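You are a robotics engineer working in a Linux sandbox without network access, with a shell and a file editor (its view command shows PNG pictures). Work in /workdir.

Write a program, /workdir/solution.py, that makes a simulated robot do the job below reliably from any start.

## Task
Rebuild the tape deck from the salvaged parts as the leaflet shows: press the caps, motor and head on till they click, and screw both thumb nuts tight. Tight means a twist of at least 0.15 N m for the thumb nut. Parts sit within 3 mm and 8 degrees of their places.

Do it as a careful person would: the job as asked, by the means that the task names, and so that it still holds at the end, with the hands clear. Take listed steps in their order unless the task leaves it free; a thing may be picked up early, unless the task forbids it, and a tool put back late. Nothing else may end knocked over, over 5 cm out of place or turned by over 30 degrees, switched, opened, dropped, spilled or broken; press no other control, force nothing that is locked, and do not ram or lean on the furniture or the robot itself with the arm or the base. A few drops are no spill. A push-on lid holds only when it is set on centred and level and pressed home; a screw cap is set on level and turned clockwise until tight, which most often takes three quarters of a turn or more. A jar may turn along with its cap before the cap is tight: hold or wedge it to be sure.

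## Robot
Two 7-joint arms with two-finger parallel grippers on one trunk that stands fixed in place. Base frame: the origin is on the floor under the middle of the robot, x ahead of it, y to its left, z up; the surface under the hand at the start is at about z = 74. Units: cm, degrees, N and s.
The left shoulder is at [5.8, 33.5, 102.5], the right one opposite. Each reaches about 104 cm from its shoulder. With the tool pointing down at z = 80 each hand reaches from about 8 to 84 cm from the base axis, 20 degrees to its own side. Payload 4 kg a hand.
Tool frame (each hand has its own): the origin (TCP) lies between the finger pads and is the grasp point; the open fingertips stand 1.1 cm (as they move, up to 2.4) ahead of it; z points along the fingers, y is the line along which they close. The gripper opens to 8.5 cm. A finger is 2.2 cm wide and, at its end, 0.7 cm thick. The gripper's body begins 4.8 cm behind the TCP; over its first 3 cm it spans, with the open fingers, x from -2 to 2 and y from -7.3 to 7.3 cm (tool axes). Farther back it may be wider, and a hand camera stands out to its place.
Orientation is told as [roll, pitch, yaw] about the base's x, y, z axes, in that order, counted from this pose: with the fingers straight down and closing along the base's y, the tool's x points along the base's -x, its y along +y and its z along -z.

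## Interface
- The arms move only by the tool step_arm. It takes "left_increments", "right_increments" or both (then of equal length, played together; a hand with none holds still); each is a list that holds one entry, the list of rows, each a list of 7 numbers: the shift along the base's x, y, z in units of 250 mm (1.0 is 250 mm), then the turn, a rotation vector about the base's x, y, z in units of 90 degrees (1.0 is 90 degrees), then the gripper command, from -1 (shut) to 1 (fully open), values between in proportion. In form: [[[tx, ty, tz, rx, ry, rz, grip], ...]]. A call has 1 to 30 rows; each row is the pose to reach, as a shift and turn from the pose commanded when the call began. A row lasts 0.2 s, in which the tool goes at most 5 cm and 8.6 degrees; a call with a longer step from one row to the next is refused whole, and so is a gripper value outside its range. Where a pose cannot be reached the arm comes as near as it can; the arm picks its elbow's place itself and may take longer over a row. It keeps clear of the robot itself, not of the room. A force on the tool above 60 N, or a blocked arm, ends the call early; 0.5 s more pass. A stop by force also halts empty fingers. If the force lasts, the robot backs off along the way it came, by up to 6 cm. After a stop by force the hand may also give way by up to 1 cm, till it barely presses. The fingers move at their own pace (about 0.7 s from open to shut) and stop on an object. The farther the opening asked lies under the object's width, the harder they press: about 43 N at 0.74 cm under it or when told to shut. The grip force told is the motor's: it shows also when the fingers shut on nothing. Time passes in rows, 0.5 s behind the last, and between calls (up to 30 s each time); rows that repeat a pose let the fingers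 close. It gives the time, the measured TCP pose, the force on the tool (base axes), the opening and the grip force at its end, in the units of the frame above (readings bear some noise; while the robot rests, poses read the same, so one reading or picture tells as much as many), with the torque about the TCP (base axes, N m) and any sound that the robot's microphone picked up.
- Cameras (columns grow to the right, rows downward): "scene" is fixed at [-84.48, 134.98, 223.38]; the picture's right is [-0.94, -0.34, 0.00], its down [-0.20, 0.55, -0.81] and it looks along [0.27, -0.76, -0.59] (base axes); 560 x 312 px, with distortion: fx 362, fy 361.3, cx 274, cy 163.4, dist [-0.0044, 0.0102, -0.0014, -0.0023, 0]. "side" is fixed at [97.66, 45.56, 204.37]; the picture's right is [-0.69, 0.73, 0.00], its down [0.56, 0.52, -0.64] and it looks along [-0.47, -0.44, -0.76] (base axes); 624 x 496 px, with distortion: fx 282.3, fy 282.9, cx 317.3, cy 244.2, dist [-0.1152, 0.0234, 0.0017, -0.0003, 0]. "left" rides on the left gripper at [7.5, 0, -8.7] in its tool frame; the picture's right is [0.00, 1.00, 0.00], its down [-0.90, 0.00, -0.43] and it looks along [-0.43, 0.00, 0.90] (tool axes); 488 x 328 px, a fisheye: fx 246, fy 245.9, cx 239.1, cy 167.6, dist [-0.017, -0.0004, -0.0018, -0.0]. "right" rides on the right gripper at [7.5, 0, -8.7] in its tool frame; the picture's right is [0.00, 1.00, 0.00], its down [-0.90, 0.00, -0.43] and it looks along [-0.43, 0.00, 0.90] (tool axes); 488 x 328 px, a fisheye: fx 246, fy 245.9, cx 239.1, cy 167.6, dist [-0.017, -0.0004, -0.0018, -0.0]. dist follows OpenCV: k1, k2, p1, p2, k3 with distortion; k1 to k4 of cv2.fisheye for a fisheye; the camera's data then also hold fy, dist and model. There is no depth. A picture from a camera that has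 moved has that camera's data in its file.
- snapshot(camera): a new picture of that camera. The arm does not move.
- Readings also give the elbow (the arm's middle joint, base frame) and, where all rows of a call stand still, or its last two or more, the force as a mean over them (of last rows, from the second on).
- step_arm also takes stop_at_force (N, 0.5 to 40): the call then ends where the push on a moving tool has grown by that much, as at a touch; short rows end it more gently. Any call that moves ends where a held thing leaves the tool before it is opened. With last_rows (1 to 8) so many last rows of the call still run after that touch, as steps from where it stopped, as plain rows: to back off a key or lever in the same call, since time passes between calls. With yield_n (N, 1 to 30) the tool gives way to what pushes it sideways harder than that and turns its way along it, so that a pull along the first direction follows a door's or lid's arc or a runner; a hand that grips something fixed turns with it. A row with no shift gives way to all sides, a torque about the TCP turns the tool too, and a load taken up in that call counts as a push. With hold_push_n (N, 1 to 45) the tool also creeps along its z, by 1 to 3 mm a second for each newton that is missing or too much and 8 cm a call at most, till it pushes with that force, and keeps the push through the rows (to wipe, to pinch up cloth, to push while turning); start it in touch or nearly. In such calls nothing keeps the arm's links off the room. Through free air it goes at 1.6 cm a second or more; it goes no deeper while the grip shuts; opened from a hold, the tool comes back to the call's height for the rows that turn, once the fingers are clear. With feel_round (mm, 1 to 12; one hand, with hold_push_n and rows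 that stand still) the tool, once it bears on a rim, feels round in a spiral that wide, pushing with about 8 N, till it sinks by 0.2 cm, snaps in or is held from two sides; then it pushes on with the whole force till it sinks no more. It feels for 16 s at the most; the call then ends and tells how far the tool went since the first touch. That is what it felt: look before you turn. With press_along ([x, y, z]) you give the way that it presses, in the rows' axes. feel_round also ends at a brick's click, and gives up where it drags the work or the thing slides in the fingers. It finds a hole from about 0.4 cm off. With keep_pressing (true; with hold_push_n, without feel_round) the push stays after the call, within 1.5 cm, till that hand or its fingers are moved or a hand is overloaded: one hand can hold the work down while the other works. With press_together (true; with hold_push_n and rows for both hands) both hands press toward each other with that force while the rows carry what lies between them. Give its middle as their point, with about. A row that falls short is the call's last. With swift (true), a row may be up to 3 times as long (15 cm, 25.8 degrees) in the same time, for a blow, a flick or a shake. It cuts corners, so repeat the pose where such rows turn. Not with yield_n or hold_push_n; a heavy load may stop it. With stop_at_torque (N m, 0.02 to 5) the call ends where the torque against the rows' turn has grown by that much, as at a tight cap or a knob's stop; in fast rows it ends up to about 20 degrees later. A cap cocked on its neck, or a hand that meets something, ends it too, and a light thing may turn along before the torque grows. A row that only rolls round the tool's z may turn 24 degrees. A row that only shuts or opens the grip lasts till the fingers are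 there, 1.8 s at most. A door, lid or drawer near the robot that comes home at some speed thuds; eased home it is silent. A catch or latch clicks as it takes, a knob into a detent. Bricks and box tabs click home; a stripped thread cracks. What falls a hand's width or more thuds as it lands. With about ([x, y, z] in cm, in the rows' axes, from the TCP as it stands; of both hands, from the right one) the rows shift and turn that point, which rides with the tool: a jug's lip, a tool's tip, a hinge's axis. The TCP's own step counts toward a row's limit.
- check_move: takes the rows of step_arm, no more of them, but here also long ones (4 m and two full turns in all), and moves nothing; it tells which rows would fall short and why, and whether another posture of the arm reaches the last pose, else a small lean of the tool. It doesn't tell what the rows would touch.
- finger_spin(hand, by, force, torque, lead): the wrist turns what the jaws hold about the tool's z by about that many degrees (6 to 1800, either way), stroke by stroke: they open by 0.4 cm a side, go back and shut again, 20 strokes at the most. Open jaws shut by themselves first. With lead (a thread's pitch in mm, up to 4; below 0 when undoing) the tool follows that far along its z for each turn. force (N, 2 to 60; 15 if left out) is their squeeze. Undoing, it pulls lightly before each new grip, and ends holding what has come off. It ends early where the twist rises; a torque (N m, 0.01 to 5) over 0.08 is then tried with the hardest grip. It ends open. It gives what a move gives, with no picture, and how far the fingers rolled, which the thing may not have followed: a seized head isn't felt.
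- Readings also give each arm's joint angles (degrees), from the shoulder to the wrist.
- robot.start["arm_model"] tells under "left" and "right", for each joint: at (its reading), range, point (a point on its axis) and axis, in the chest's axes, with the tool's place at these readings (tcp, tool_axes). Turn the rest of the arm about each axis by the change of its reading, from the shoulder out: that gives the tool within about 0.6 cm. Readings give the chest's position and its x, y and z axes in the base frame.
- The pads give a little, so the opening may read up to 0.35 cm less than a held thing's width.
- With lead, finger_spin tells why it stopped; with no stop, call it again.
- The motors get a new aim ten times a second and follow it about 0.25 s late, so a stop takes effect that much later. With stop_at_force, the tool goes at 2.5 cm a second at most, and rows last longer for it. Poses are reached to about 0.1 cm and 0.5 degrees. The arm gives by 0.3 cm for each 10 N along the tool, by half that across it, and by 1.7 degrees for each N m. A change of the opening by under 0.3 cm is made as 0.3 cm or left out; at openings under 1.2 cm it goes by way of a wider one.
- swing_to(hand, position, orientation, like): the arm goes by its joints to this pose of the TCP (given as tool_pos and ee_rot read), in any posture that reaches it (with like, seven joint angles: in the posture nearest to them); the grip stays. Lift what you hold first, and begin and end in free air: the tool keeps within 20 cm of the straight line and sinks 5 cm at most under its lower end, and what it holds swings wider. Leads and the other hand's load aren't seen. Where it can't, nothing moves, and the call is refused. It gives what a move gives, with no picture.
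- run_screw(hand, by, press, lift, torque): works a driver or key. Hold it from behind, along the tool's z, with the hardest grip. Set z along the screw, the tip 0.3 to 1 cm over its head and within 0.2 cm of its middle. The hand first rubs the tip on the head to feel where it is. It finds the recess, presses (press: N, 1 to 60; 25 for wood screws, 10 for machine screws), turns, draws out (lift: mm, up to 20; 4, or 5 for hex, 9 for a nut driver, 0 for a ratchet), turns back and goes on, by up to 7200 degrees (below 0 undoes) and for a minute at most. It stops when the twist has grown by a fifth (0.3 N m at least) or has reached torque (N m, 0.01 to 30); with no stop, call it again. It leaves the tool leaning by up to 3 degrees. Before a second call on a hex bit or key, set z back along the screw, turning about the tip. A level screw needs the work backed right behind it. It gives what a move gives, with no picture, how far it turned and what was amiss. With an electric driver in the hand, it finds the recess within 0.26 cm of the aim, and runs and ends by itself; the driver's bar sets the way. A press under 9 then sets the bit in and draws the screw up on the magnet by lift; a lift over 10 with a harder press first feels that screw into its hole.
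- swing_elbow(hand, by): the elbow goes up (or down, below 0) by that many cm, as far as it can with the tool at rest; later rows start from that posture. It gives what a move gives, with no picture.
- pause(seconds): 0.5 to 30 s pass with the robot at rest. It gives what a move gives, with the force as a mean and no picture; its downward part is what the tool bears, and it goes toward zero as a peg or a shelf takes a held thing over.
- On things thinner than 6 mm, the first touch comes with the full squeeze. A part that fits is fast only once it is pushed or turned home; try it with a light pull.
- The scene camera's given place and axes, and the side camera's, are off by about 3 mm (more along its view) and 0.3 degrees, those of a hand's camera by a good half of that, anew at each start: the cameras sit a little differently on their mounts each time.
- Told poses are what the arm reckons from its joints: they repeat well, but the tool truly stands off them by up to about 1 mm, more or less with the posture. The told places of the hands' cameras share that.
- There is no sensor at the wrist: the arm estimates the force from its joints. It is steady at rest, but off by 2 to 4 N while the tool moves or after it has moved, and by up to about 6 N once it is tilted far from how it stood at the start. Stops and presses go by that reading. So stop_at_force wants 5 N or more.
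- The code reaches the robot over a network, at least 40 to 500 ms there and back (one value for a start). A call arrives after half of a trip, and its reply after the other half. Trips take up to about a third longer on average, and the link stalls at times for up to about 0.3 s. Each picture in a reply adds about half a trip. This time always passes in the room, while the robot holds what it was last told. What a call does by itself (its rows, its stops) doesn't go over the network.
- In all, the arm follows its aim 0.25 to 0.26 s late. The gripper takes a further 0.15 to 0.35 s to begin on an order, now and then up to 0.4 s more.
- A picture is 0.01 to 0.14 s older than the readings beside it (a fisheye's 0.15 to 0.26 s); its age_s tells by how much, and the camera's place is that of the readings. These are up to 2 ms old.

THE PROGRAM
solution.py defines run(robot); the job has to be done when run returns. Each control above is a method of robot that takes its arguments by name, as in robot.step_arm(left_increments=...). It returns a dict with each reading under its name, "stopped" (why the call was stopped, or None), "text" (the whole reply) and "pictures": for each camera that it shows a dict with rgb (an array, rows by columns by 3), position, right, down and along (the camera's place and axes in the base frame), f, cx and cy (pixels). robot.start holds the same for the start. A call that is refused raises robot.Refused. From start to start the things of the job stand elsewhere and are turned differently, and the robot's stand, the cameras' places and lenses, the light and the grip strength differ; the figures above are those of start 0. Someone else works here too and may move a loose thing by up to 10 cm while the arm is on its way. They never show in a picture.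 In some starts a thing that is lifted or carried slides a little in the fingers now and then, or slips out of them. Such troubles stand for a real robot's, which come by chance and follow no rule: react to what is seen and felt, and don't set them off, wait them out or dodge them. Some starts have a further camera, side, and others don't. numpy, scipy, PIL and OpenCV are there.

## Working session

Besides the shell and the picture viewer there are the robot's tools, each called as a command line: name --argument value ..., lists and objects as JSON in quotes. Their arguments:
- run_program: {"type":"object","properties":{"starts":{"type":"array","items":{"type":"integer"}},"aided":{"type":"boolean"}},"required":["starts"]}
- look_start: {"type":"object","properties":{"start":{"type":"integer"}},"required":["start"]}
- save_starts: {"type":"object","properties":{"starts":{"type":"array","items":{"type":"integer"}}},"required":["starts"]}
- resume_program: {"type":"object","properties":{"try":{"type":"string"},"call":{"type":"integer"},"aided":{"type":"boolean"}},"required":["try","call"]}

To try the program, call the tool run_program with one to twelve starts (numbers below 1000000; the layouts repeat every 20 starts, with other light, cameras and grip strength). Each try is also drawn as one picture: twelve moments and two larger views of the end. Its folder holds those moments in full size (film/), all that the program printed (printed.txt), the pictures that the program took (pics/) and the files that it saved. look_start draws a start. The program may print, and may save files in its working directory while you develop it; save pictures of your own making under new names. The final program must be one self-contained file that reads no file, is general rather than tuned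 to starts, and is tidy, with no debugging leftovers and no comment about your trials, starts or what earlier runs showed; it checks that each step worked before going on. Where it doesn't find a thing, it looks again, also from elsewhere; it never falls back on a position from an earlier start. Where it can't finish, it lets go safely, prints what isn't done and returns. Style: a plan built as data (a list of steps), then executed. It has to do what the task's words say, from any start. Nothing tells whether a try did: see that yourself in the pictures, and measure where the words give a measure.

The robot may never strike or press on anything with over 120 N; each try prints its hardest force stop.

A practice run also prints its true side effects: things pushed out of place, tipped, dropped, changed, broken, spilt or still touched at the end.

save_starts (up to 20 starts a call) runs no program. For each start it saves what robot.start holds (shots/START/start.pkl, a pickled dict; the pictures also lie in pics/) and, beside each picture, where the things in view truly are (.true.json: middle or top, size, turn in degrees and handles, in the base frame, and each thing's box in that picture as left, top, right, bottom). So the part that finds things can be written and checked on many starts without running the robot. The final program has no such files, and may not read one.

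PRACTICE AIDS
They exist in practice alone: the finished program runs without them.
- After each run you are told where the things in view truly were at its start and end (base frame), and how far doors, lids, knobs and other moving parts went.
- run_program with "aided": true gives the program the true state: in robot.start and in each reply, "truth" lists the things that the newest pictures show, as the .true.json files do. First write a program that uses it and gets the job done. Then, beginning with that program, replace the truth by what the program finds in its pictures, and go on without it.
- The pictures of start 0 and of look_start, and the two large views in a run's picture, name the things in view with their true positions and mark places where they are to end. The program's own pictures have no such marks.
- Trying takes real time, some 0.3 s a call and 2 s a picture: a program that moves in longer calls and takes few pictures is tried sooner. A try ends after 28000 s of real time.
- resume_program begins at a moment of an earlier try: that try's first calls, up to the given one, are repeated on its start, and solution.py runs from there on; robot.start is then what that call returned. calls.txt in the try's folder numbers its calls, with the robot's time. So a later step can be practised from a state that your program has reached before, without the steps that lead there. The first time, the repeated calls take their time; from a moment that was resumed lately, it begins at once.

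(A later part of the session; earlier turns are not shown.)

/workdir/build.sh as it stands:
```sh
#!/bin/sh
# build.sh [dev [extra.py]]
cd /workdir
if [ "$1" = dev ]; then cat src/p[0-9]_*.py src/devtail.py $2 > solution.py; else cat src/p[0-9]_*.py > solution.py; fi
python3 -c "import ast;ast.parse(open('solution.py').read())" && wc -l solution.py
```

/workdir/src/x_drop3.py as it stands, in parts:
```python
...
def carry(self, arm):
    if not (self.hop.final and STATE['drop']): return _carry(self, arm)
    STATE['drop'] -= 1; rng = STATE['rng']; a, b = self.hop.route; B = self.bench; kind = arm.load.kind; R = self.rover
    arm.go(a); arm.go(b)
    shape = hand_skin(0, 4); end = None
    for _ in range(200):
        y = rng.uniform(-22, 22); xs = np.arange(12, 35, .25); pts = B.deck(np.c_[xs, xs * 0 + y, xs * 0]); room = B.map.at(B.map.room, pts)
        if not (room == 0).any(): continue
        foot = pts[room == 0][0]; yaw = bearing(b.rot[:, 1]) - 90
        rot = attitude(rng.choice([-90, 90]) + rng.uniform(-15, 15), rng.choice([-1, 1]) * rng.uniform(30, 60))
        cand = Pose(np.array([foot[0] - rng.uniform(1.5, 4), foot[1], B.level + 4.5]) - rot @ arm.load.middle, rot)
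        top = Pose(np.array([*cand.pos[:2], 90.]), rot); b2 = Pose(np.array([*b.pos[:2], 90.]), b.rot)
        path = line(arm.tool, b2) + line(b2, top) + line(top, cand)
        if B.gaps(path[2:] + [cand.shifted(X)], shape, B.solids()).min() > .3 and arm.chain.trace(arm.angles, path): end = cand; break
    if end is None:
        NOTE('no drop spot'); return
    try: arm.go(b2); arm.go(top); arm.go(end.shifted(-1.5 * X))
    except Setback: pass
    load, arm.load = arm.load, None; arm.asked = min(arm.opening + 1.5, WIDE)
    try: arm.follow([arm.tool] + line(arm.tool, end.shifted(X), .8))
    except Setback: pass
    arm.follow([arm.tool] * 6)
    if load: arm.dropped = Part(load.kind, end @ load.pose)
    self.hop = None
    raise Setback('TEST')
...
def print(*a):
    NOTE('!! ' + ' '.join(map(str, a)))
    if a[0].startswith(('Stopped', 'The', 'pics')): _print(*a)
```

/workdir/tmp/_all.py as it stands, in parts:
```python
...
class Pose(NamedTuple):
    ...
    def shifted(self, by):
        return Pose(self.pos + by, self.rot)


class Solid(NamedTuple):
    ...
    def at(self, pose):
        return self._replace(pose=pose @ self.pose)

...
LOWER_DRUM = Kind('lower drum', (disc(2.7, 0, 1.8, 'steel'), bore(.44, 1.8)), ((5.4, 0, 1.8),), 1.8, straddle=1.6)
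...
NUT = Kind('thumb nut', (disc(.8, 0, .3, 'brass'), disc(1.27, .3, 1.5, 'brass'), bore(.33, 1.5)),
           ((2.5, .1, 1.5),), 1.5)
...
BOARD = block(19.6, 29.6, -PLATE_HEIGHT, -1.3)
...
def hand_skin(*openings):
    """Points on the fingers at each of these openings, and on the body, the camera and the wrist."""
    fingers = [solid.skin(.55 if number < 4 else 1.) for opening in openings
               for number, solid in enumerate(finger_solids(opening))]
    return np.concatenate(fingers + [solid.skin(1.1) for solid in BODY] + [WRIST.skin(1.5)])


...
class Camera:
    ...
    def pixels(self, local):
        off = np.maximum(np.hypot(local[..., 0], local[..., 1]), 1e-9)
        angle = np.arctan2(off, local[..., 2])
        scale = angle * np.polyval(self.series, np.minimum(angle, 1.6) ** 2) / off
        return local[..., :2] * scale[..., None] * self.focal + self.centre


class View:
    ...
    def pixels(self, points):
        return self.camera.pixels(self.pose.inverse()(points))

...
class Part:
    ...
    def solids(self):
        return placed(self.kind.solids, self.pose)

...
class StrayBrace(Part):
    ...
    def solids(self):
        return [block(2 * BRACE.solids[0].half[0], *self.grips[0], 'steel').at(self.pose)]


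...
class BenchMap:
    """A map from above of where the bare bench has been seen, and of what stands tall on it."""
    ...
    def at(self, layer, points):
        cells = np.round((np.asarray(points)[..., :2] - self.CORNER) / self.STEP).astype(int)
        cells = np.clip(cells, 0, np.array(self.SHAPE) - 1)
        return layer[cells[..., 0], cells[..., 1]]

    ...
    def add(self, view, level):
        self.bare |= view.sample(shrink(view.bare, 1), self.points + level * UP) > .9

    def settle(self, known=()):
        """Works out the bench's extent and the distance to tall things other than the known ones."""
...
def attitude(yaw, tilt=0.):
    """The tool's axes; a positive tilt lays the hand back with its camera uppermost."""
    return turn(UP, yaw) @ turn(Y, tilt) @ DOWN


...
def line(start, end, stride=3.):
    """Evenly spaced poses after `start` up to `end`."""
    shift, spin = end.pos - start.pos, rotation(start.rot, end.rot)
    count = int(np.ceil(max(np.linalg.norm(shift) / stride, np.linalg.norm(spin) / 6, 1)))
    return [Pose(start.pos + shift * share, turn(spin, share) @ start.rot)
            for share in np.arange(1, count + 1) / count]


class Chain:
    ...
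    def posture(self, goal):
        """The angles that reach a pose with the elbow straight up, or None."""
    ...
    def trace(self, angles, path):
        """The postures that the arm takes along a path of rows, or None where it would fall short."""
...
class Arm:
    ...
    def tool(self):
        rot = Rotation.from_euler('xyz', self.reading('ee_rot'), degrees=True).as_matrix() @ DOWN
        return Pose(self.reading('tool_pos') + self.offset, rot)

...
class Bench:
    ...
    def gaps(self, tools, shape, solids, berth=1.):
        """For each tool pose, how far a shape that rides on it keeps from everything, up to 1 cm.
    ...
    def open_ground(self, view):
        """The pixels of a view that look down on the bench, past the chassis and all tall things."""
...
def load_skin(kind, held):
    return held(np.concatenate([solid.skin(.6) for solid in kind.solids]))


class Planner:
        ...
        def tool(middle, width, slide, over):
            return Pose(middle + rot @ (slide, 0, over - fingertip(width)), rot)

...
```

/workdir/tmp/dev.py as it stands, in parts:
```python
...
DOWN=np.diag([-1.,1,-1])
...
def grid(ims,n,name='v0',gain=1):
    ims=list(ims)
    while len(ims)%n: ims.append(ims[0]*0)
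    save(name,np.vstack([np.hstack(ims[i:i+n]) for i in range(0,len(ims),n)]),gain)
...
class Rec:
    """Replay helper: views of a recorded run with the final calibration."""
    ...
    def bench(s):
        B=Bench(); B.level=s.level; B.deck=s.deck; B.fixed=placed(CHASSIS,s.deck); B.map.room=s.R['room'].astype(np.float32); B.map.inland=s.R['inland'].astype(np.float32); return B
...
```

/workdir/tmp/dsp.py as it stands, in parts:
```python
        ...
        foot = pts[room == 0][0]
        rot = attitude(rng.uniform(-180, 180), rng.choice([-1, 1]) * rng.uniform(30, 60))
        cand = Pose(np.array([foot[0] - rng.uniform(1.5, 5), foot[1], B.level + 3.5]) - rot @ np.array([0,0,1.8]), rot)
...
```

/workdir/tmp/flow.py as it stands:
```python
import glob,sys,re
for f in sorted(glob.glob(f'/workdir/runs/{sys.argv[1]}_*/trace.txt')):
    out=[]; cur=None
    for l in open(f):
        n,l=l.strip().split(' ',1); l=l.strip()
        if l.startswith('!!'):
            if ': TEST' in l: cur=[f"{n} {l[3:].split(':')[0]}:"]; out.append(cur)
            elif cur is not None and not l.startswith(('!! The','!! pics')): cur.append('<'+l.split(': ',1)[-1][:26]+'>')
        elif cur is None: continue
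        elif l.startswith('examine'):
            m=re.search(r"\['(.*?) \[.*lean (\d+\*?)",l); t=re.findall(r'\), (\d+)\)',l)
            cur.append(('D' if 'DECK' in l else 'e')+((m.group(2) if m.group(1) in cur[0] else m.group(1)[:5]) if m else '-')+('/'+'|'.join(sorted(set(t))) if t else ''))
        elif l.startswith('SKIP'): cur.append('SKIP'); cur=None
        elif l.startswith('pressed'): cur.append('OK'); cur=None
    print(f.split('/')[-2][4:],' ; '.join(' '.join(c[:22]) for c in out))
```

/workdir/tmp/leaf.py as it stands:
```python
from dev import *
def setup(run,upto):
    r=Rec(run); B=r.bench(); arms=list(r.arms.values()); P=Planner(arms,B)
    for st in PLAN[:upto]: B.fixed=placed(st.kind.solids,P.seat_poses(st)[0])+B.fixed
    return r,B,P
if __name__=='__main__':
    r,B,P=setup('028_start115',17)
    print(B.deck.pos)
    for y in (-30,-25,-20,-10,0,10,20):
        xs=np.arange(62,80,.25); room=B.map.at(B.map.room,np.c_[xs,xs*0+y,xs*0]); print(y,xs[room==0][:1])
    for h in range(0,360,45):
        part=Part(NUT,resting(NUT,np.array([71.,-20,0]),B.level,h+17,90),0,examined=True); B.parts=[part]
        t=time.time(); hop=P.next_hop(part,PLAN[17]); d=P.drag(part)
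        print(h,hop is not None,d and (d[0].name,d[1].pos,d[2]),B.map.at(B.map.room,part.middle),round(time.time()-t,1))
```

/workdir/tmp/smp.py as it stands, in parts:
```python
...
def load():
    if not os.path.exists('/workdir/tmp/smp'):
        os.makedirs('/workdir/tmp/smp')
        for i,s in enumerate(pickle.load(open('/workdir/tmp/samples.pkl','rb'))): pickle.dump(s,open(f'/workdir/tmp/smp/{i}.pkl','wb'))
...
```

```bash
cd /workdir/tmp; python3 - <<'E'
import glob,re,collections,pickle
N=collections.Counter(); S=collections.Counter()
for f in sorted(glob.glob('../runs/02[1-9]_*/trace.txt')):
    L=[l.strip() for l in open(f)]; last=None; prev=None; ns=0; nh=0
    for l in L:
        m=re.match(r'(\d+) plan (.*?) at .* lean (\d+): (\w+) (\w+) pick \((-?\d+), (-?\d+)\) held.* put \((-?\d+), (-?\d+)\)',l)
        if m:
            key=(m.group(2),'lean'+m.group(3) if m.group(3) in('0','90','180') else 'odd','turn' if m.group(7)!=m.group(9) else 'flat')
            n=int(m.group(1))
            if not(prev and prev[0]==key and n-prev[1]<14): N[key]+=1; nh+=1
            prev=(key,n); last=key
        elif '!!' in l and 'slipped' in l and last: S[last]+=1; last=None; ns+=1
    print(f.split('/')[2][:3],f.split('/')[2][9:],f'{ns}/{nh}',end=' | ')
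print()
for k in sorted(N):
    if S[k] or k[2]=='turn': print(k,S[k],N[k])
print(sum(S[k] for k in N if k[2]=='flat'),sum(N[k] for k in N if k[2]=='flat'),sum(S[k] for k in N if k[2]=='turn'),sum(N[k] for k in N if k[2]=='turn'))
E
```

```text
022 41 0/17 | 022 42 0/22 | 022 43 0/18 | 022 45 0/18 | 022 47 0/18 | 022 49 0/20 | 022 50 0/20 | 022 54 3/21 | 022 56 0/18 | 022 58 0/20 | 023 61 1/39 | 023 62 4/56 | 023 64 4/55 | 023 67 0/49 | 023 69 0/34 | 023 70 2/55 | 023 73 0/42 | 023 75 1/34 | 024 76 0/54 | 024 77 0/38 | 024 78 0/38 | 024 79 0/47 | 024 80 1/32 | 024 81 0/47 | 024 82 1/36 | 024 83 1/30 | 025 84 0/4 | 025 85 0/1 | 025 86 0/1 | 025 87 0/1 | 025 88 0/2 | 025 89 0/3 | 025 90 0/4 | 025 91 0/1 | 026 84 3/44 | 026 85 3/46 | 026 86 1/36 | 026 87 0/57 | 026 88 0/37 | 026 89 0/39 | 026 90 3/35 | 026 91 0/39 | 028 112 0/1 | 028 115 0/24 | 028 117 0/22 | 028 120 0/22 | 028 121 0/23 | 029 92 4/29 | 029 93 0/28 | 029 94 0/23 | 029 95 1/30 | 029 96 0/22 | 029 97 0/21 | 
('audio head', 'lean0', 'flat') 1 51
('audio head', 'lean90', 'turn') 0 53
('cam gear', 'lean0', 'flat') 1 56
('cam gear', 'odd', 'turn') 0 3
('cross brace', 'lean0', 'flat') 3 78
('cross brace', 'odd', 'turn') 1 81
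('drum cap', 'lean0', 'flat') 1 52
('drum cap', 'lean180', 'turn') 1 3
('drum cap', 'lean90', 'turn') 2 7
('flywheel', 'lean0', 'flat') 3 58
('flywheel', 'lean180', 'turn') 0 1
('flywheel', 'lean90', 'turn') 0 1
('flywheel', 'odd', 'turn') 0 4
('guide roller', 'lean90', 'flat') 1 13
('guide roller', 'lean90', 'turn') 0 19
('idler gear', 'lean0', 'flat') 2 129
('idler gear', 'lean180', 'turn') 0 2
('idler gear', 'odd', 'turn') 0 10
('lower drum', 'lean0', 'flat') 3 58
('motor', 'lean90', 'flat') 2 29
('motor', 'lean90', 'turn') 2 55
('motor', 'odd', 'turn') 0 1
('pinch roller', 'lean90', 'turn') 0 4
('reel cap', 'lean180', 'turn') 0 7
('reel cap', 'lean90', 'turn') 0 20
('reel cap', 'odd', 'turn') 0 1
('reel table', 'lean0', 'flat') 1 114
('reel table', 'lean180', 'turn') 0 3
('reel table', 'odd', 'turn') 0 7
('thumb nut', 'lean0', 'flat') 4 88
('thumb nut', 'lean180', 'turn') 1 4
('thumb nut', 'lean90', 'flat') 1 5
('thumb nut', 'lean90', 'turn') 0 10
('thumb nut', 'odd', 'turn') 0 3
('upper drum', 'lean0', 'flat') 3 61
('upper drum', 'lean180', 'turn') 0 1
('upper drum', 'lean90', 'turn') 0 1
('upper drum', 'odd', 'turn') 0 1
26 1171 7 302
```

```bash
cd /workdir; python3 - <<'E'
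p='src/x_drop3.py'; s=open(p).read()
s=s.replace("for _ in range(200):","for _ in range(400):")
s=s.replace("attitude(rng.choice([-90, 90]) + rng.uniform(-15, 15), rng.choice([-1, 1]) * rng.uniform(30, 60))","attitude(rng.uniform(-180, 180), rng.choice([-1, 1]) * rng.uniform(30, 60))")
s=s.replace("rng.uniform(1.5, 4), foot[1], B.level + 4.5]","kind.radius + 0 - 2 * kind.radius - 0 if False else foot[0] - kind.radius - rng.uniform(.8, 2.5), foot[1], B.level + kind.radius + 2]".split(' if False else ')[1].replace('foot[0] - ','',1))
s=s.replace("90.]","88.]").replace("shape, B.solids()).min() > .3","np.r_[shape, load_skin(kind, arm.load.pose)], B.solids(), 0).min() > .1")
s=s.replace("path[2:] + [cand.shifted(X)]","path[2:] + [cand.shifted(.5 * X)]").replace("end.shifted(X), .8","end.shifted(.5 * X), .8")
open(p,'w').write(s)
E
sed -n 5,30p src/x_drop3.py; ./build.sh dev src/x_drop3.py
cd tmp; python3 - <<'E'
from dev import *
from leaf import setup
for run in ('029_start92','029_start95','029_start97','029_start93'):
  r,B,P=setup(run,12); rng=np.random.default_rng(0)
  for arm in r.arms.values():
   for kind in (NUT,LOWER_DRUM):
    shape=np.r_[hand_skin(0,4),load_skin(kind,Pose(np.array([0,0,2.6]),DOWN))]; ok=0
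    b=Pose(B.deck([0,0,8]),attitude(arm.side*90)); ang0=arm.chain.posture(b)
    for _ in range(200):
        y = rng.uniform(-22, 22); xs = np.arange(12, 35, .25); pts = B.deck(np.c_[xs, xs * 0 + y, xs * 0]); room = B.map.at(B.map.room, pts)
        if not (room == 0).any(): continue
        foot = pts[room == 0][0]
        rot = attitude(rng.uniform(-180, 180), rng.choice([-1, 1]) * rng.uniform(30, 60))
        cand = Pose(np.array([foot[0] - kind.radius-rng.uniform(.8, 2.5), foot[1], B.level + kind.radius+2]) - rot @ np.array([0,0,1.8]), rot)
        top = Pose(np.array([*cand.pos[:2], 88.]), rot); b2 = Pose(np.array([*b.pos[:2], 88.]), b.rot)
        path = line(b, b2) + line(b2, top) + line(top, cand)
        ok+= B.gaps(path[2:] + [cand.shifted(.5*X)], shape, B.solids(),0).min() > .1 and bool(arm.chain.trace(ang0, path))
    print(run,arm.name,kind.name,ok)
E
```

```text
def carry(self, arm):
    if not (self.hop.final and STATE['drop']): return _carry(self, arm)
    STATE['drop'] -= 1; rng = STATE['rng']; a, b = self.hop.route; B = self.bench; kind = arm.load.kind; R = self.rover
    arm.go(a); arm.go(b)
    shape = hand_skin(0, 4); end = None
    for _ in range(400):
        y = rng.uniform(-22, 22); xs = np.arange(12, 35, .25); pts = B.deck(np.c_[xs, xs * 0 + y, xs * 0]); room = B.map.at(B.map.room, pts)
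        if not (room == 0).any(): continue
        foot = pts[room == 0][0]; yaw = bearing(b.rot[:, 1]) - 90
        rot = attitude(rng.uniform(-180, 180), rng.choice([-1, 1]) * rng.uniform(30, 60))
        cand = Pose(np.array([foot[0] - kind.radius - rng.uniform(.8, 2.5), foot[1], B.level + kind.radius + 2]) - rot @ arm.load.middle, rot)
        top = Pose(np.array([*cand.pos[:2], 88.]), rot); b2 = Pose(np.array([*b.pos[:2], 88.]), b.rot)
        path = line(arm.tool, b2) + line(b2, top) + line(top, cand)
        if B.gaps(path[2:] + [cand.shifted(.5 * X)], np.r_[shape, load_skin(kind, arm.load.pose)], B.solids(), 0).min() > .1 and arm.chain.trace(arm.angles, path): end = cand; break
    if end is None:
        NOTE('no drop spot'); return
    try: arm.go(b2); arm.go(top); arm.go(end.shifted(-1.5 * X))
    except Setback: pass
    load, arm.load = arm.load, None; arm.asked = min(arm.opening + 1.5, WIDE)
    try: arm.follow([arm.tool] + line(arm.tool, end.shifted(.5 * X), .8))
    except Setback: pass
    arm.follow([arm.tool] * 6)
    if load: arm.dropped = Part(load.kind, end @ load.pose)
    self.hop = None
    raise Setback('TEST')
def fit(self, step):
2327 solution.py
029_start92 left thumb nut 13
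029_start92 left lower drum 23
029_start92 right thumb nut 17
029_start92 right lower drum 19
029_start95 left thumb nut 12
029_start95 left lower drum 19
029_start95 right thumb nut 19
029_start95 right lower drum 17
029_start97 left thumb nut 19
029_start97 left lower drum 22
029_start97 right thumb nut 23
029_start97 right lower drum 26
029_start93 left thumb nut 11
029_start93 left lower drum 20
029_start93 right thumb nut 15
029_start93 right lower drum 21
```

run_program --starts '[93,95,96,97,98,99]' --aided true

```text
start 93: the program ran to its end; ended at 3936 s after 1627 calls; force stops 0; side effects: none; picture: runs/030_start93/film.png
truly, at the start (base frame, cm): reel table middle [23.2, 27.0, 75.1], turned 113.0 degrees; idler gear middle [55.4, 11.0, 75.0], turned 63.0 degrees; guide roller middle [50.9, -8.1, 75.2], turned -52.0 degrees; reel table middle [35.3, 45.5, 75.1], turned -121.0 degrees; idler gear middle [64.1, 47.3, 75.0], turned -91.0 degrees; guide roller middle [27.3, -5.1, 75.2], turned 73.0 degrees; cam gear middle [26.4, 38.8, 75.0], turned -115.0 degrees; capstan flywheel middle [24.1, -25.3, 75.1], turned 108.0 degrees; pinch roller middle [46.7, -14.0, 75.0], turned 171.0 degrees; lower drum middle [26.5, 2.0, 74.9], turned 59.0 degrees; upper drum middle [41.9, -40.1, 74.8], turned 134.0 degrees; cross brace middle [52.5, 39.0, 75.8], turned -90.0 degrees; loading motor middle [44.5, 35.5, 75.2], turned 164.0 degrees; audio head middle [24.9, -12.5, 74.8], turned -179.0 degrees; drum cap middle [36.8, -15.5, 74.7], turned 170.0 degrees; reel cap middle [39.1, 29.9, 74.6], turned 78.0 degrees
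truly, at the end (base frame, cm): reel table middle [38.0, 16.2, 77.7], turned -126.0 degrees; idler gear middle [38.0, 11.8, 77.6], turned 67.0 degrees; guide roller middle [43.8, 5.3, 77.8], turned 105.0 degrees; reel table middle [38.0, 3.8, 77.7], turned -114.0 degrees; idler gear middle [38.0, 8.2, 77.6], turned -97.0 degrees; cam gear middle [47.4, 19.5, 77.6], turned -139.0 degrees; capstan flywheel middle [47.6, 0.1, 77.7], turned 150.0 degrees; pinch roller middle [42.5, 0.3, 77.6], turned 118.0 degrees; lower drum middle [46.4, 10.5, 77.5], turned 60.0 degrees; upper drum middle [46.4, 10.5, 79.2], turned 120.0 degrees; cross brace middle [38.0, 10.1, 81.0], turned 90.0 degrees; loading motor middle [42.0, 20.5, 78.4], turned -45.0 degrees; audio head middle [48.2, 5.2, 77.9], turned 91.0 degrees; thumb nut middle [38.0, 21.8, 82.1], turned 91.0 degrees; thumb nut middle [38.0, -1.8, 82.1], turned -104.0 degrees
The tape deck is rebuilt.
pics 235 cpu 399 real 3249

start 95: the program ran to its end; ended at 3989 s after 1620 calls; force stops 0; side effects: none; picture: runs/030_start95/film.png
truly, at the start (base frame, cm): reel table middle [43.6, 19.6, 75.1], turned -161.0 degrees; idler gear middle [78.5, 16.8, 75.0], turned 44.0 degrees; guide roller middle [63.4, -49.3, 75.2], turned 157.0 degrees; reel table middle [33.3, 18.5, 75.1], turned -87.0 degrees; idler gear middle [53.3, 17.5, 75.0], turned -108.0 degrees; guide roller middle [63.8, -26.2, 75.2], turned 166.0 degrees; cam gear middle [39.3, 32.3, 75.0], turned 99.0 degrees; capstan flywheel middle [44.4, -38.9, 75.1], turned -39.0 degrees; pinch roller middle [45.6, -24.2, 75.0], turned 45.0 degrees; lower drum middle [58.9, -37.1, 74.9], turned 135.0 degrees; upper drum middle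 [34.6, -56.0, 74.8], turned 78.0 degrees; cross brace middle [62.5, 24.0, 75.8], turned -90.0 degrees; loading motor middle [64.0, -0.7, 75.2], turned 33.0 degrees; audio head middle [36.2, -40.4, 74.8], turned -151.0 degrees; drum cap middle [35.7, -14.5, 74.7], turned -76.0 degrees; reel cap middle [39.0, -5.7, 74.6], turned 6.0 degrees
truly, at the end (base frame, cm): reel table middle [48.0, 1.2, 77.7], turned -159.0 degrees; idler gear middle [48.1, -6.8, 77.6], turned -12.0 degrees; guide roller middle [53.8, -9.7, 77.8], turned -89.0 degrees; reel table middle [48.0, -11.2, 77.7], turned -113.0 degrees; idler gear middle [48.0, -3.2, 77.6], turned -67.0 degrees; guide roller middle [53.8, 0.8, 77.8], turned -1.0 degrees; cam gear middle [57.4, 4.5, 77.6], turned 98.0 degrees; capstan flywheel middle [57.6, -14.9, 77.7], turned 6.0 degrees; pinch roller middle [52.5, -14.8, 77.6], turned 173.0 degrees; lower drum middle [56.4, -4.4, 77.5], turned 54.0 degrees; upper drum middle [56.4, -4.5, 79.2], turned 75.0 degrees; cross brace middle [48.0, -5.0, 81.0], turned -90.0 degrees; loading motor middle [52.0, 5.5, 78.4], turned -139.0 degrees; audio head middle [58.2, -9.8, 77.9], turned -1.0 degrees; drum cap middle [56.4, -4.5, 80.8], turned 115.0 degrees; thumb nut middle [48.0, 6.8, 82.1], turned -105.0 degrees
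The tape deck is rebuilt.
pics 243 cpu 290 real 3183

start 96: the program ran to its end; ended at 3831 s after 1548 calls; force stops 0; side effects: none; picture: runs/030_start96/film.png
truly, at the start (base frame, cm): reel table middle [55.4, 27.1, 75.1], turned 171.0 degrees; idler gear middle [43.1, 39.4, 75.0], turned -92.0 degrees; guide roller middle [33.1, -7.2, 75.2], turned -47.0 degrees; reel table middle [36.9, 19.8, 75.1], turned -82.0 degrees; idler gear middle [66.0, 12.5, 75.0], turned -149.0 degrees; guide roller middle [47.9, -30.6, 75.2], turned 158.0 degrees; cam gear middle [51.4, 35.6, 75.0], turned 39.0 degrees; capstan flywheel middle [61.1, -41.6, 75.1], turned 124.0 degrees; pinch roller middle [53.5, -17.6, 75.0], turned -49.0 degrees; lower drum middle [43.9, -23.5, 74.9], turned -108.0 degrees; upper drum middle [35.6, 1.1, 74.8], turned -23.0 degrees; cross brace middle [62.5, 29.0, 75.8], turned -90.0 degrees; loading motor middle [33.9, 12.6, 75.2], turned 85.0 degrees; audio head middle [67.5, -5.0, 74.8], turned 96.0 degrees; drum cap middle [37.3, -15.9, 74.7], turned 133.0 degrees; reel cap middle [47.9, 27.1, 74.6], turned -170.0 degrees
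truly, at the end (base frame, cm): reel table middle [48.0, 6.2, 77.7], turned 172.0 degrees; idler gear middle [48.1, -1.8, 77.6], turned 16.0 degrees; guide roller middle [53.8, -4.8, 77.8], turned -48.0 degrees; reel table middle [48.0, -6.2, 77.7], turned -83.0 degrees; idler gear middle [48.0, 1.8, 77.6], turned -135.0 degrees; guide roller middle [53.8, 5.8, 77.8], turned -66.0 degrees; cam gear middle [57.4, 9.5, 77.6], turned 39.0 degrees; capstan flywheel middle [57.6, -10.0, 77.7], turned 113.0 degrees; pinch roller middle [52.5, -9.7, 77.6], turned -74.0 degrees; lower drum middle [56.4, 0.6, 77.5], turned 134.0 degrees; upper drum middle [56.4, 0.5, 79.2], turned -23.0 degrees; cross brace middle [48.0, 0.1, 81.0], turned -90.0 degrees; loading motor middle [52.0, 10.5, 78.4], turned 51.0 degrees; audio head middle [58.2, -4.8, 77.9], turned -90.0 degrees; drum cap middle [56.4, 0.5, 80.8], turned -140.0 degrees; thumb nut middle [48.0, -11.8, 82.1], turned -41.0 degrees
The tape deck is rebuilt.
pics 229 cpu 281 real 3048

start 97: the program ran to its end; ended at 4858 s after 2169 calls; force stops 0; side effects: none; picture: runs/030_start97/film.png
truly, at the start (base frame, cm): reel table middle [47.6, 30.8, 75.1], turned -93.0 degrees; idler gear middle [47.5, 19.4, 75.0], turned 172.0 degrees; guide roller middle [37.4, -24.1, 75.2], turned -129.0 degrees; reel table middle [37.0, 13.1, 75.1], turned 125.0 degrees; idler gear middle [55.6, 33.3, 75.0], turned -152.0 degrees; guide roller middle [57.8, -43.9, 75.2], turned -21.0 degrees; cam gear middle [53.8, 21.5, 75.0], turned -3.0 degrees; capstan flywheel middle [36.9, -16.6, 75.1], turned -180.0 degrees; pinch roller middle [43.9, -38.8, 75.0], turned 69.0 degrees; lower drum middle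 [64.8, -24.7, 74.9], turned 8.0 degrees; upper drum middle [37.5, -32.3, 74.8], turned 65.0 degrees; cross brace middle [62.5, 24.0, 75.8], turned -90.0 degrees; loading motor middle [66.5, 3.8, 75.2], turned -93.0 degrees; audio head middle [48.5, -25.8, 74.8], turned -126.0 degrees; drum cap middle [33.2, -45.7, 74.7], turned -56.0 degrees; reel cap middle [37.9, -1.3, 74.6], turned -34.0 degrees
truly, at the end (base frame, cm): reel table middle [48.0, -11.2, 77.7], turned -92.0 degrees; idler gear middle [48.0, -3.2, 77.6], turned 171.0 degrees; guide roller middle [53.9, 0.8, 77.8], turned -128.0 degrees; reel table middle [48.0, 1.2, 77.7], turned 111.0 degrees; idler gear middle [48.0, -6.8, 77.6], turned -39.0 degrees; cam gear middle [57.5, 4.5, 77.6], turned -2.0 degrees; capstan flywheel middle [57.7, -15.0, 77.7], turned -108.0 degrees; lower drum middle [56.4, -4.5, 77.5], turned -20.0 degrees; upper drum middle [56.4, -4.5, 79.2], turned 61.0 degrees; cross brace middle [48.0, -5.0, 81.0], turned -90.0 degrees; loading motor middle [52.0, 5.5, 78.4], turned 170.0 degrees; thumb nut middle [74.3, -6.5, 74.7], turned -42.0 degrees; reel cap middle [72.8, 2.6, 74.6], turned 98.0 degrees
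SKIP reel cap it was not found 993
SKIP thumb nut it was not found 2165
The tape deck is rebuilt.
pics 374 cpu 566 real 3954

start 98: the program ran to its end; ended at 3818 s after 1739 calls; force stops 0; side effects: none; picture: runs/030_start98/film.png
truly, at the start (base frame, cm): reel table middle [30.7, 10.0, 75.1], turned -31.0 degrees; idler gear middle [40.9, 25.0, 75.0], turned -51.0 degrees; guide roller middle [43.8, -26.7, 75.2], turned 171.0 degrees; reel table middle [29.1, 27.5, 75.1], turned -158.0 degrees; idler gear middle [47.8, 14.5, 75.0], turned 53.0 degrees; guide roller middle [48.0, -56.3, 75.2], turned 142.0 degrees; cam gear middle [51.0, 31.7, 75.0], turned 50.0 degrees; capstan flywheel middle [59.1, -34.7, 75.1], turned -98.0 degrees; pinch roller middle [50.8, -26.6, 75.0], turned -74.0 degrees; lower drum middle [31.0, -0.1, 74.9], turned -179.0 degrees; upper drum middle [59.0, -23.4, 74.8], turned -37.0 degrees; cross brace middle [57.5, 24.0, 75.8], turned -90.0 degrees; loading motor middle [39.8, 18.9, 75.2], turned 156.0 degrees; audio head middle [36.2, -24.5, 74.8], turned -179.0 degrees; drum cap middle [52.2, -40.9, 74.7], turned -111.0 degrees; reel cap middle [62.1, -4.6, 74.6], turned -62.0 degrees
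truly, at the end (base frame, cm): reel table middle [43.0, 1.2, 77.7], turned -54.0 degrees; idler gear middle [43.0, -6.8, 77.6], turned -46.0 degrees; guide roller middle [48.8, 0.8, 77.8], turned -144.0 degrees; reel table middle [43.1, -11.2, 77.7], turned -21.0 degrees; idler gear middle [43.0, -3.2, 77.6], turned 53.0 degrees; guide roller middle [48.8, -9.7, 77.8], turned 141.0 degrees; cam gear middle [52.4, 4.6, 77.6], turned 51.0 degrees; capstan flywheel middle [52.6, -15.0, 77.7], turned -82.0 degrees; pinch roller middle [47.5, -14.7, 77.6], turned -112.0 degrees; lower drum middle [51.5, -4.5, 77.5], turned 15.0 degrees; upper drum middle [51.5, -4.5, 79.2], turned -45.0 degrees; cross brace middle [43.1, -5.0, 81.0], turned -90.0 degrees; loading motor middle [47.0, 5.5, 78.4], turned 48.0 degrees; audio head middle [53.2, -9.8, 77.9], turned 179.0 degrees; drum cap middle [51.4, -4.5, 80.8], turned -53.0 degrees; reel cap middle [43.0, -11.2, 79.5], turned 20.0 degrees
The tape deck is rebuilt.
pics 244 cpu 216 real 3016

start 99: the program ran to its end; ended at 3746 s after 1497 calls; force stops 0; side effects: none; picture: runs/030_start99/film.png
truly, at the start (base frame, cm): reel table middle [34.9, 4.2, 75.1], turned 45.0 degrees; idler gear middle [49.7, 27.7, 75.0], turned -158.0 degrees; guide roller middle [51.7, -28.5, 75.2], turned -178.0 degrees; reel table middle [37.5, 32.6, 75.1], turned 108.0 degrees; idler gear middle [55.8, 31.7, 75.0], turned -160.0 degrees; guide roller middle [42.4, -52.5, 75.2], turned -17.0 degrees; cam gear middle [50.4, 20.4, 75.0], turned 81.0 degrees; capstan flywheel middle [40.9, -27.6, 75.1], turned 57.0 degrees; pinch roller middle [58.9, -22.1, 75.0], turned 153.0 degrees; lower drum middle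 [39.2, -41.3, 74.9], turned 51.0 degrees; upper drum middle [33.6, -14.6, 74.8], turned -95.0 degrees; cross brace middle [62.5, 24.0, 75.8], turned -90.0 degrees; loading motor middle [34.9, -5.4, 75.2], turned -145.0 degrees; audio head middle [69.7, -29.8, 74.8], turned 173.0 degrees; drum cap middle [51.3, -23.6, 74.7], turned -145.0 degrees; reel cap middle [54.5, 13.6, 74.6], turned 123.0 degrees
truly, at the end (base frame, cm): reel table middle [48.0, 1.2, 77.7], turned 45.0 degrees; idler gear middle [48.1, -3.2, 77.6], turned 138.0 degrees; guide roller middle [53.8, 0.9, 77.8], turned -108.0 degrees; reel table middle [48.1, -11.2, 77.7], turned 72.0 degrees; idler gear middle [48.1, -6.8, 77.6], turned -159.0 degrees; guide roller middle [53.8, -9.7, 77.8], turned 77.0 degrees; cam gear middle [57.4, 4.5, 77.6], turned -98.0 degrees; capstan flywheel middle [57.7, -15.0, 77.7], turned 58.0 degrees; pinch roller middle [52.5, -14.8, 77.6], turned -86.0 degrees; lower drum middle [56.5, -4.5, 77.5], turned 65.0 degrees; upper drum middle [56.5, -4.5, 79.2], turned -96.0 degrees; cross brace middle [48.1, -5.1, 81.0], turned -90.0 degrees; loading motor middle [52.0, 5.5, 78.4], turned -107.0 degrees; audio head middle [58.2, -9.8, 77.9], turned -90.0 degrees; drum cap middle [56.4, -4.5, 80.8], turned 124.0 degrees; thumb nut middle [48.0, -16.8, 82.1], turned -137.0 degrees
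The tape deck is rebuilt.
pics 217 cpu 357 real 3060
```

```bash
cd /workdir; python3 tmp/flow.py 030; echo; grep -c "TEST" runs/030_*/trace.txt; grep -c " drag " runs/030_*/trace.txt; grep -h "did not go\|REFUSED" runs/030_*/trace.txt | cut -c1-200
```

```text
start93 159 reel table: e0/0 e0/0 OK ; 255 reel cap: e0/0 e90/90 e90/90 e0/0 OK ; 394 reel cap: D- e180/180 e180/180 e90/90 e0/0 OK ; 806 pinch roller: e90/90 e90/90 e0/0 OK ; 919 guide roller: e0/0 e90/90 e90/90 OK ; 1061 guide roller: e90/0|90 e90/90 e0/180 OK ; 1210 upper drum: e0/0 OK ; 1268 drum cap: e90/90 e90/90 e0/0 OK ; 1475 thumb nut: e0/0 e0/0 OK
start95 92 idler gear: e0/0 e0/0 e0/0 OK ; 217 idler gear: e0/0 OK ; 440 reel cap: e0 e0 OK ; 839 pinch roller: e0/0 OK ; 898 guide roller: e0/0 e90/90 e90/90 e0/0 OK ; 1030 guide roller: e0/0 OK ; 1088 lower drum: e0/0 OK ; 1152 upper drum: e0/0 OK ; 1214 drum cap: e180/180 e90/90 e0/0 OK ; 1374 thumb nut: e0 e0/0 OK ; 1448 thumb nut: e0 e0 <it slipped out of the fing> e180 e90 e0 OK
start96 92 idler gear: e0/0 e0/0 e0/0 OK ; 197 idler gear: e0/0 e0/0 OK ; 344 reel cap: e0/0 e90 OK ; 495 reel cap: e180 e180 e90 e180 e90 e0 <it has shifted in the fing> e90 e90 e0 OK ; 820 motor: e90/90 e0/0 OK ; 1052 pinch roller: e90/90 e90/90 e0/0 OK ; 1167 guide roller: e0/0 e0/0 e0/0 OK ; 1296 lower drum: e0/0 OK
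start97 118 idler gear: e120/119 <a move was refused (it fou> e120/119 <the fingers did not close > e120/120 <no hand could take it wher> e180/180 e120/120 e0/0 <the fingers did not close > e-/0 OK ; 343 reel table: e0/0 e0/0 OK ; 442 reel cap: e0/0 emotor/89 e90/89 OK ; 818 reel cap: Dlower D- SKIP ; 1045 motor: e0/0 <it is not where it was> e0/0 e0/0 OK ; 1214 flywheel: e0/0 OK ; 1289 audio head: e90/90 e0/0 OK ; 1387 pinch roller: e90/90 e90/90 e0 OK ; 1530 guide roller: e0/0 OK ; 1679 drum cap: e0/0 OK ; 1788 thumb nut: e0/0 e180 e90 e0 OK ; 1914 thumb nut: e180 <the fingers did not close > <stopped in row 3 (left han> e-/180 D- D- SKIP
start98 205 reel table: e0/0 OK ; 265 reel cap: e0/0 e90/90 OK ; 824 motor: e90/90 e0/0 <it slipped out of the fing> e90/90 e0/0 OK ; 1170 pinch roller: e90/90 e0 OK ; 1268 guide roller: e0/0 e90/90 e0 OK ; 1396 lower drum: e0/0 OK ; 1486 drum cap: e90/86 e90/90 e0/0 OK ; 1689 thumb nut: e0/0 OK
start99 97 idler gear: e0/0 e0/0 OK ; 223 reel table: e0/0 OK ; 283 reel cap: e0/0 e180/180 OK ; 425 reel cap: e90/90 e90/90 e90/87 e90/90 e0/0 OK ; 630 motor: e0/0 OK ; 702 cam gear: e0/0 OK ; 850 pinch roller: e90/90 e0/0 OK ; 935 guide roller: e0/0 e0/0 OK ; 1011 guide roller: e0/0 OK ; 1133 drum cap: e180/146 e90/90 e0/0 OK ; 1306 thumb nut: e0/0 e0/0 OK ; 1386 thumb nut: e90/90 e90/90 e0/0 OK

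runs/030_start93/trace.txt:9
runs/030_start95/trace.txt:11
runs/030_start96/trace.txt:8
runs/030_start97/trace.txt:12
runs/030_start98/trace.txt:8
runs/030_start99/trace.txt:12
runs/030_start93/trace.txt:0
runs/030_start95/trace.txt:0
runs/030_start96/trace.txt:0
runs/030_start97/trace.txt:2
runs/030_start98/trace.txt:0
runs/030_start99/trace.txt:0
150    REFUSED swing_to it found no way there; nothing moved
```

```bash
cd /workdir; awk '($1>=815 && $1<=900) || ($1>=1910 && $1<=2040)' runs/030_start97/trace.txt | cut -c1-200; cd tmp; python3 - <<'E'
from dev import *
r=Rec('030_start97'); B=r.bench()
for p in ([72.8,2.6,74],[74.3,-6.5,74]):
    p=np.array(p); print(p,B.map.at(B.map.room,p),B.map.at(B.map.inland,p))
room=B.map.room; im=np.dstack([np.clip(room*25,0,255),np.clip(B.map.inland*25,0,255),0*room]); print(room.shape)
ims=[]
for a,b,p in ((818,900,[72.8,2.6,74.6]),(1950,2060,[74.3,-6.5,74.7])):
    c=[]
    for n,v in r.views.items():
        if a<n<b:
            u=v.pixels(np.array(p))
            if 10<u[0]<478 and 10<u[1]<318: c.append((n,v,u))
    for n,v,u in c[:3]:
        g=np.ascontiguousarray(np.clip(v.rgb*1.3,0,255).astype(np.uint8)); ok=B.open_ground(v); g[~ok]=(g[~ok]*[.6,.6,1]).astype(np.uint8)
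        cv2.circle(g,(int(u[0]),int(u[1])),18,(255,0,255),1); cv2.putText(g,str(n),(3,12),0,.5,(255,255,0),1); ims.append(g)
grid(ims,3)
E
```

```text
818 !! reel cap: TEST
826    look_at [71.3   2.92 74.01] () [68.44  4.56 90.93]
829    look_at [71.3  11.92 74.01] () [68.41 13.51 90.93]
834    look_at [71.3  -6.08 74.01] () [68.39 -7.76 91.05]
837    look_at [62.3   2.92 74.01] () [59.52  1.2  90.98]
840    look_at [80.3   2.92 74.01] () [71.48 -2.16 88.05]
869    examine DECK reel cap at [ 64.26 -22.85  75.81]: ['lower drum [ 64.75 -24.44  74.91] lean 0'] truth set() 5s
875    look_at [73.18 13.81 75.21] (8,) [68.68 14.19 83.24]
881    look_at [ 78.2  -28.08  75.21] (8,) [ 73.54 -27.53  83.24]
887    look_at [37.93  9.12 74.01] (17,) [40.77 10.9  90.98]
890    look_at [55.93  9.14 74.01] (17,) [58.72 10.79 91.08]
893    look_at [37.92 23.12 74.01] (17,) [40.76 24.71 91.02]
896    look_at [55.92 23.14 74.01] (17,) [58.79 24.81 90.99]
899    look_at [73.92 23.15 74.01] (17,) [71.04 24.81 91.  ]
1914 !! thumb nut: TEST
1920    look_at [70.83 -4.39 74.01] () [67.97 -6.04 91.  ]
1925    look_at [70.83  4.61 74.01] () [67.98  6.32 91.  ]
1930    look_at [ 70.83 -13.39  74.01] () [ 68.01 -11.75  91.  ]
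1941    examine thumb nut at [73.15 -6.89 74.76]: ['thumb nut [73.13 -7.02 74.75] lean 180'] truth set() 2s
1941 plan thumb nut at [73.13 -7.02 74.75] lean 180: left stage pick (-165, 55) held [-0.04 -0.    1.92] open 4.0 put (-145, -35) [53.5  18.72 76.82] cruise 83.6 50.8s
1948 plan thumb nut at [73.11 -6.85 74.75] lean 180: left stage pick (-165, 55) held [-0.04  0.    1.92] open 4.0 put (-145, -35) [53.5  18.72 76.82] cruise 83.6 48.4s
1951 !! thumb nut: the fingers did not close on it
1952    # step_arm stopped in row 3 (left hand): the held thing left the tool; the commanded pose is now the measured one []
1952 !! left hand: stopped in row 3 (left hand): the held thing left the tool; the commanded pose is now the measured one
1967    examine thumb nut at [73.11 -6.85 74.75]: [] truth {((74.3, -6.5, 74.7), 180)} 2s
1971    look_at [70.83 -4.39 74.01] () [67.99 -6.03 90.99]
1976    look_at [70.83  4.61 74.01] () [67.98  6.31 91.  ]
1981    look_at [ 70.83 -13.39  74.01] () [ 67.96 -11.75  91.  ]
1984    look_at [61.83 -4.39 74.01] () [58.98 -2.71 91.05]
1987    look_at [79.83 -4.39 74.01] () [71.02 -9.45 88.03]
2016    examine DECK thumb nut at [ 64.26 -22.85  76.21]: [] truth set() 3s
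2020    look_at [73.27 -6.26 75.21] (8,) [67.96 -6.85 83.25]
2026    look_at [72.1   3.01 75.21] (8,) [66.78  3.61 83.19]
2030    look_at [73.36 13.76 75.21] (8,) [68.1  14.35 83.27]
2036    look_at [ 78.87 -28.1   75.21] (8,) [ 73.26 -27.87  83.24]
[72.8  2.6 74. ] 0.25 0.25
[74.3 -6.5 74. ] 0.0 0.0
(480, 720)
```

View /workdir/tmp/v0.png

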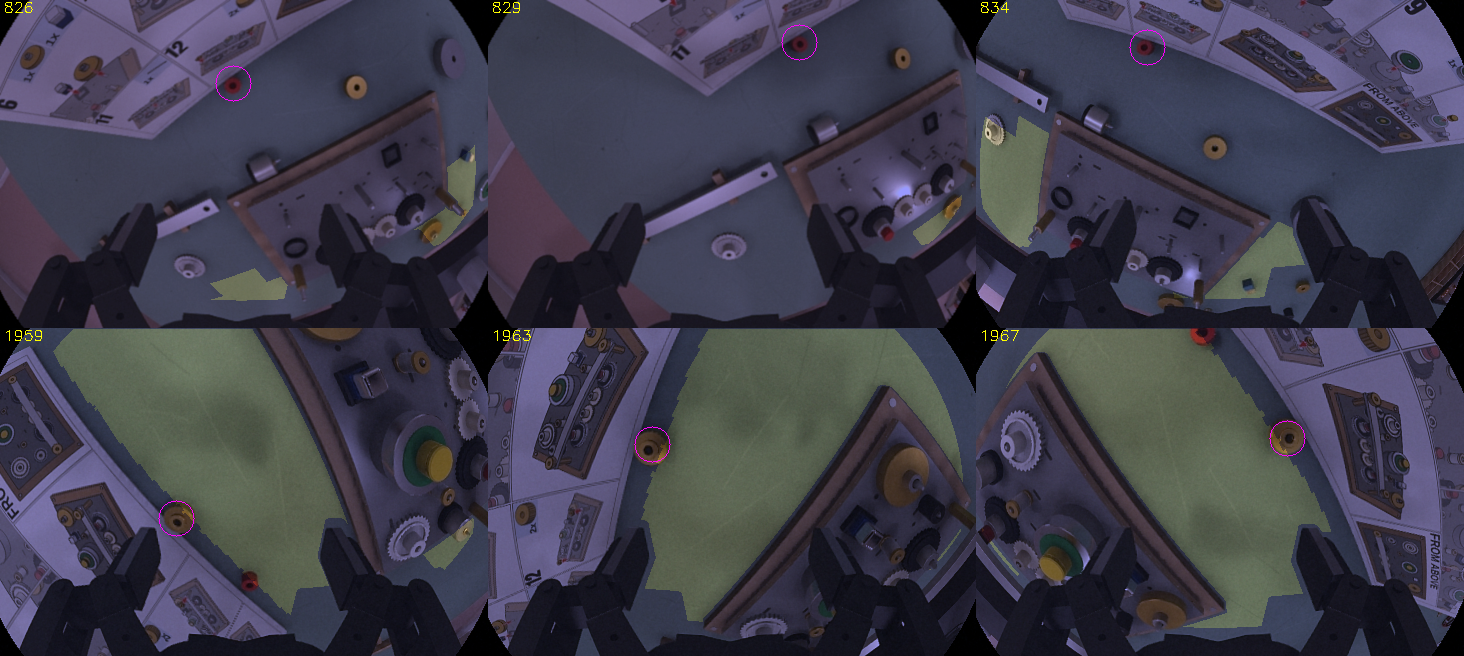

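```bash
cd /workdir; grep -n "class BenchMap" -A62 src/p*.py | cut -d- -f3- | cut -c1-130; grep -n "def bare" -B2 -A22 src/p2_view.py; grep -n "map\.room\|map\.inland" src/p*.py | cut -c1-170
```

```text
src/p3_find.py:426:class BenchMap:
    """A map from above of where the bare bench has been seen, and of what stands tall on it."""
    STEP = .25
    CORNER = np.array([5., -95.])
    SHAPE = (480, 720)

    def __init__(self):
        cells = np.indices(self.SHAPE).transpose(1, 2, 0)
        self.points = np.dstack([cells * self.STEP + self.CORNER, np.zeros(self.SHAPE)])
        self.bare = np.zeros(self.SHAPE, bool)
        self.room = self.inland = np.full(self.SHAPE, 99.)

    def at(self, layer, points):
        cells = np.round((np.asarray(points)[..., :2] - self.CORNER) / self.STEP).astype(int)
        cells = np.clip(cells, 0, np.array(self.SHAPE) - 1)
        return layer[cells[..., 0], cells[..., 1]]

    def spread(self, mask):
        """Distance of each cell from the mask."""
        return cv2.distanceTransform((~mask).astype(np.uint8), cv2.DIST_L2, 5) * self.STEP

    def add(self, view, level):
        self.bare |= view.sample(shrink(view.bare, 1), self.points + level * UP) > .9

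    def settle(self, known=()):
        """Works out the bench's extent and the distance to tall things other than the known ones."""
        _, labels, stats, _ = cv2.connectedComponentsWithStats(grow(shrink(self.bare, 2), 2).astype(np.uint8))
        bare = labels == 1 + np.argmax(stats[1:, cv2.CC_STAT_AREA])
        surface = self.spread(self.spread(bare) > 4.5) > 4.4
        extent = np.zeros(self.SHAPE, np.uint8)
        cv2.fillConvexPoly(extent, cv2.convexHull(cv2.findNonZero(bare.astype(np.uint8))), 1)
        for solid in known:
            surface |= solid.distance(self.points + solid.pose.pos[2] * UP) < 2.5
        tall = (extent > 0) & ~surface
        tall = self.spread(self.spread(~tall) > 2) <= 2
        for _ in range(10):                         # gives the corners back
            tall |= grow(tall, 1) & ~self.bare
        self.room = self.spread(tall)
        self.inland = self.spread(~surface | tall)


def find_deck(bench_map, views, level):
    """The chassis's pose: a gap in the bare bench of its board's size, with the plate's marks in it."""
    score = np.where(bench_map.bare, -1., 1.)[::2, ::2]
    for _ in range(3):
        _, cell, yaw = find_rectangle(score, 2 * bench_map.STEP, BOARD.half[:2], 3, range(0, 180, 4))
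        guess = Pose(bench_map.points[::2, ::2][cell] + (level + PLATE_HEIGHT) * UP, turn(UP, yaw))
        likeness, deck = max((match_plate(view, guess) for view in views), key=lambda pair: pair[0])
        if likeness > .35:
            return deck
        score[BOARD.at(guess).distance(bench_map.points[::2, ::2] + (level + .5) * UP) < 0] = -1
    return None
157-
158-    @cached_property
159:    def bare(self):
160-        """The pixels that look like the bare bench."""
161-        light, red, blue = self.tone.transpose(2, 0, 1)
162-        return self.clear & (np.hypot(red, blue) < .085) & (light > -.6) & (light < .3)
163-
164-    def same_as(self, earlier, z):
165-        """The pixels that show what an earlier view from the same place showed, but for some shade."""
166-        old, nearby = earlier.sample(earlier.colour, self.on_level(np.s_[:, :], z)), np.ones((3, 3))
167-        change = self.colour - np.clip(self.colour, cv2.erode(old, nearby), cv2.dilate(old, nearby))
168-        return (np.hypot(change[..., 1], change[..., 2]) < .05) & (np.abs(change[..., 0] + .05) < .13)
169-
170-    def jaw_middle(self):
171-        """How far along the tool's y the fingers have closed off centre, by their mirror line."""
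172-        step, slack = .03, 20
173-        flank = lattice(1.5, self.opening / 2 + 1.8, step)[..., ::-1] + (1.1, 0, -1.5)
174-        edges = np.abs(cv2.Sobel(self.sample(self.colour[..., 0], self.tool(flank)), cv2.CV_32F, 1, 0))
175-        scores = cv2.matchTemplate(edges, edges[:, ::-1][:, slack:-slack].copy(), cv2.TM_CCOEFF_NORMED)[0]
176-        return (np.argmax(scores) - slack) * step / 2
177-
178-
179-def bench_tint(views, z):
180-    """The commonest tint of what lies below the camera."""
181-    tints = np.concatenate([view.colour[view.clear & (view.rays()[..., 2] < -.6)
src/p5_bench.py:76:        room = self.map.at(self.map.room, points)
src/p5_bench.py:78:            raked = self.map.at(self.map.room, points - self.RAKE * height[..., None] * self.deck.rot[:, 0])
src/p5_bench.py:101:                      + [self.map.at(self.map.inland, spots) - 2], axis=0)
src/p5_bench.py:110:            usable &= self.map.at(self.map.room, view.on_level(every, self.level + height)) > 0
src/p5_bench.py:112:        return (usable & (self.map.at(self.map.inland, ground) > .3)
src/p5_bench.py:130:                  & (self.map.at(self.map.inland, view.on_level(np.s_[:, :], self.level)) > 0)) for view in views]
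src/p5_bench.py:136:        if part is None or self.map.at(self.map.room, part.middle) == 0:
src/p6_plan.py:194:            if reaching and self.bench.map.at(self.bench.map.room, spot) > 9:
src/p6_plan.py:281:            gaps = np.min([solid.distance(path) for solid in others] + [bench.map.at(bench.map.inland, path)], -1)
src/p7_hands.py:177:        if brace and bench.map.at(bench.map.room, brace.middle) > 0:
src/p7_hands.py:205:            if bench.map.at(bench.map.inland, point) > 0:
```

```bash
cd /workdir/tmp; cat > mp.py <<'E'
from dev import *
def crop(M,B,extra=()):
    im=np.zeros((*M.SHAPE,3),np.uint8); im[M.bare]=(60,140,60); im[M.room==0]+=np.array([110,0,0],np.uint8); im[(M.inland==0)&(M.room>0)]+=np.array([0,0,110],np.uint8)
    c=((B.deck.pos[:2]+(22,0)-M.CORNER)/M.STEP).astype(int)
    for p in extra:
        q=((np.array(p[:2])-M.CORNER)/M.STEP).astype(int); cv2.circle(im,(q[1],q[0]),4,(255,255,0),1)
    return cv2.resize(im[c[0]-60:c[0]+60,c[1]-150:c[1]+150][::-1,::-1],None,fx=2.4,fy=2.4,interpolation=0)
def survey(r):
    B=r.bench(); M=BenchMap(); n0=r.R['notes'][0]['n']
    V=[v for n,v in sorted(r.views.items()) if n<n0 and (n<0 or v.tool.pos[2]>100)]
    for v in V: M.add(v,74.)
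    M.settle([BOARD.at(B.deck)]); return B,M,V
if __name__=='__main__':
    ims=[]
    for run,ex in (('030_start97',[[72.8,2.6],[74.3,-6.5]]),('028_start115',[[71,-20]]),('030_start99',[])):
        r=Rec(run); B,M,V=survey(r); ims.append(crop(M,B,ex))
        for n,v in r.views.items():
            if n<2000 and 80<v.tool.pos[2]<100 and v.tool.pos[0]>B.deck.pos[0]+12: M.add(v,B.level)
        M.settle([BOARD.at(B.deck)]); ims.append(crop(M,B,ex))
    grid(ims,2)
E
python3 mp.py
```

```text
(no output)
```

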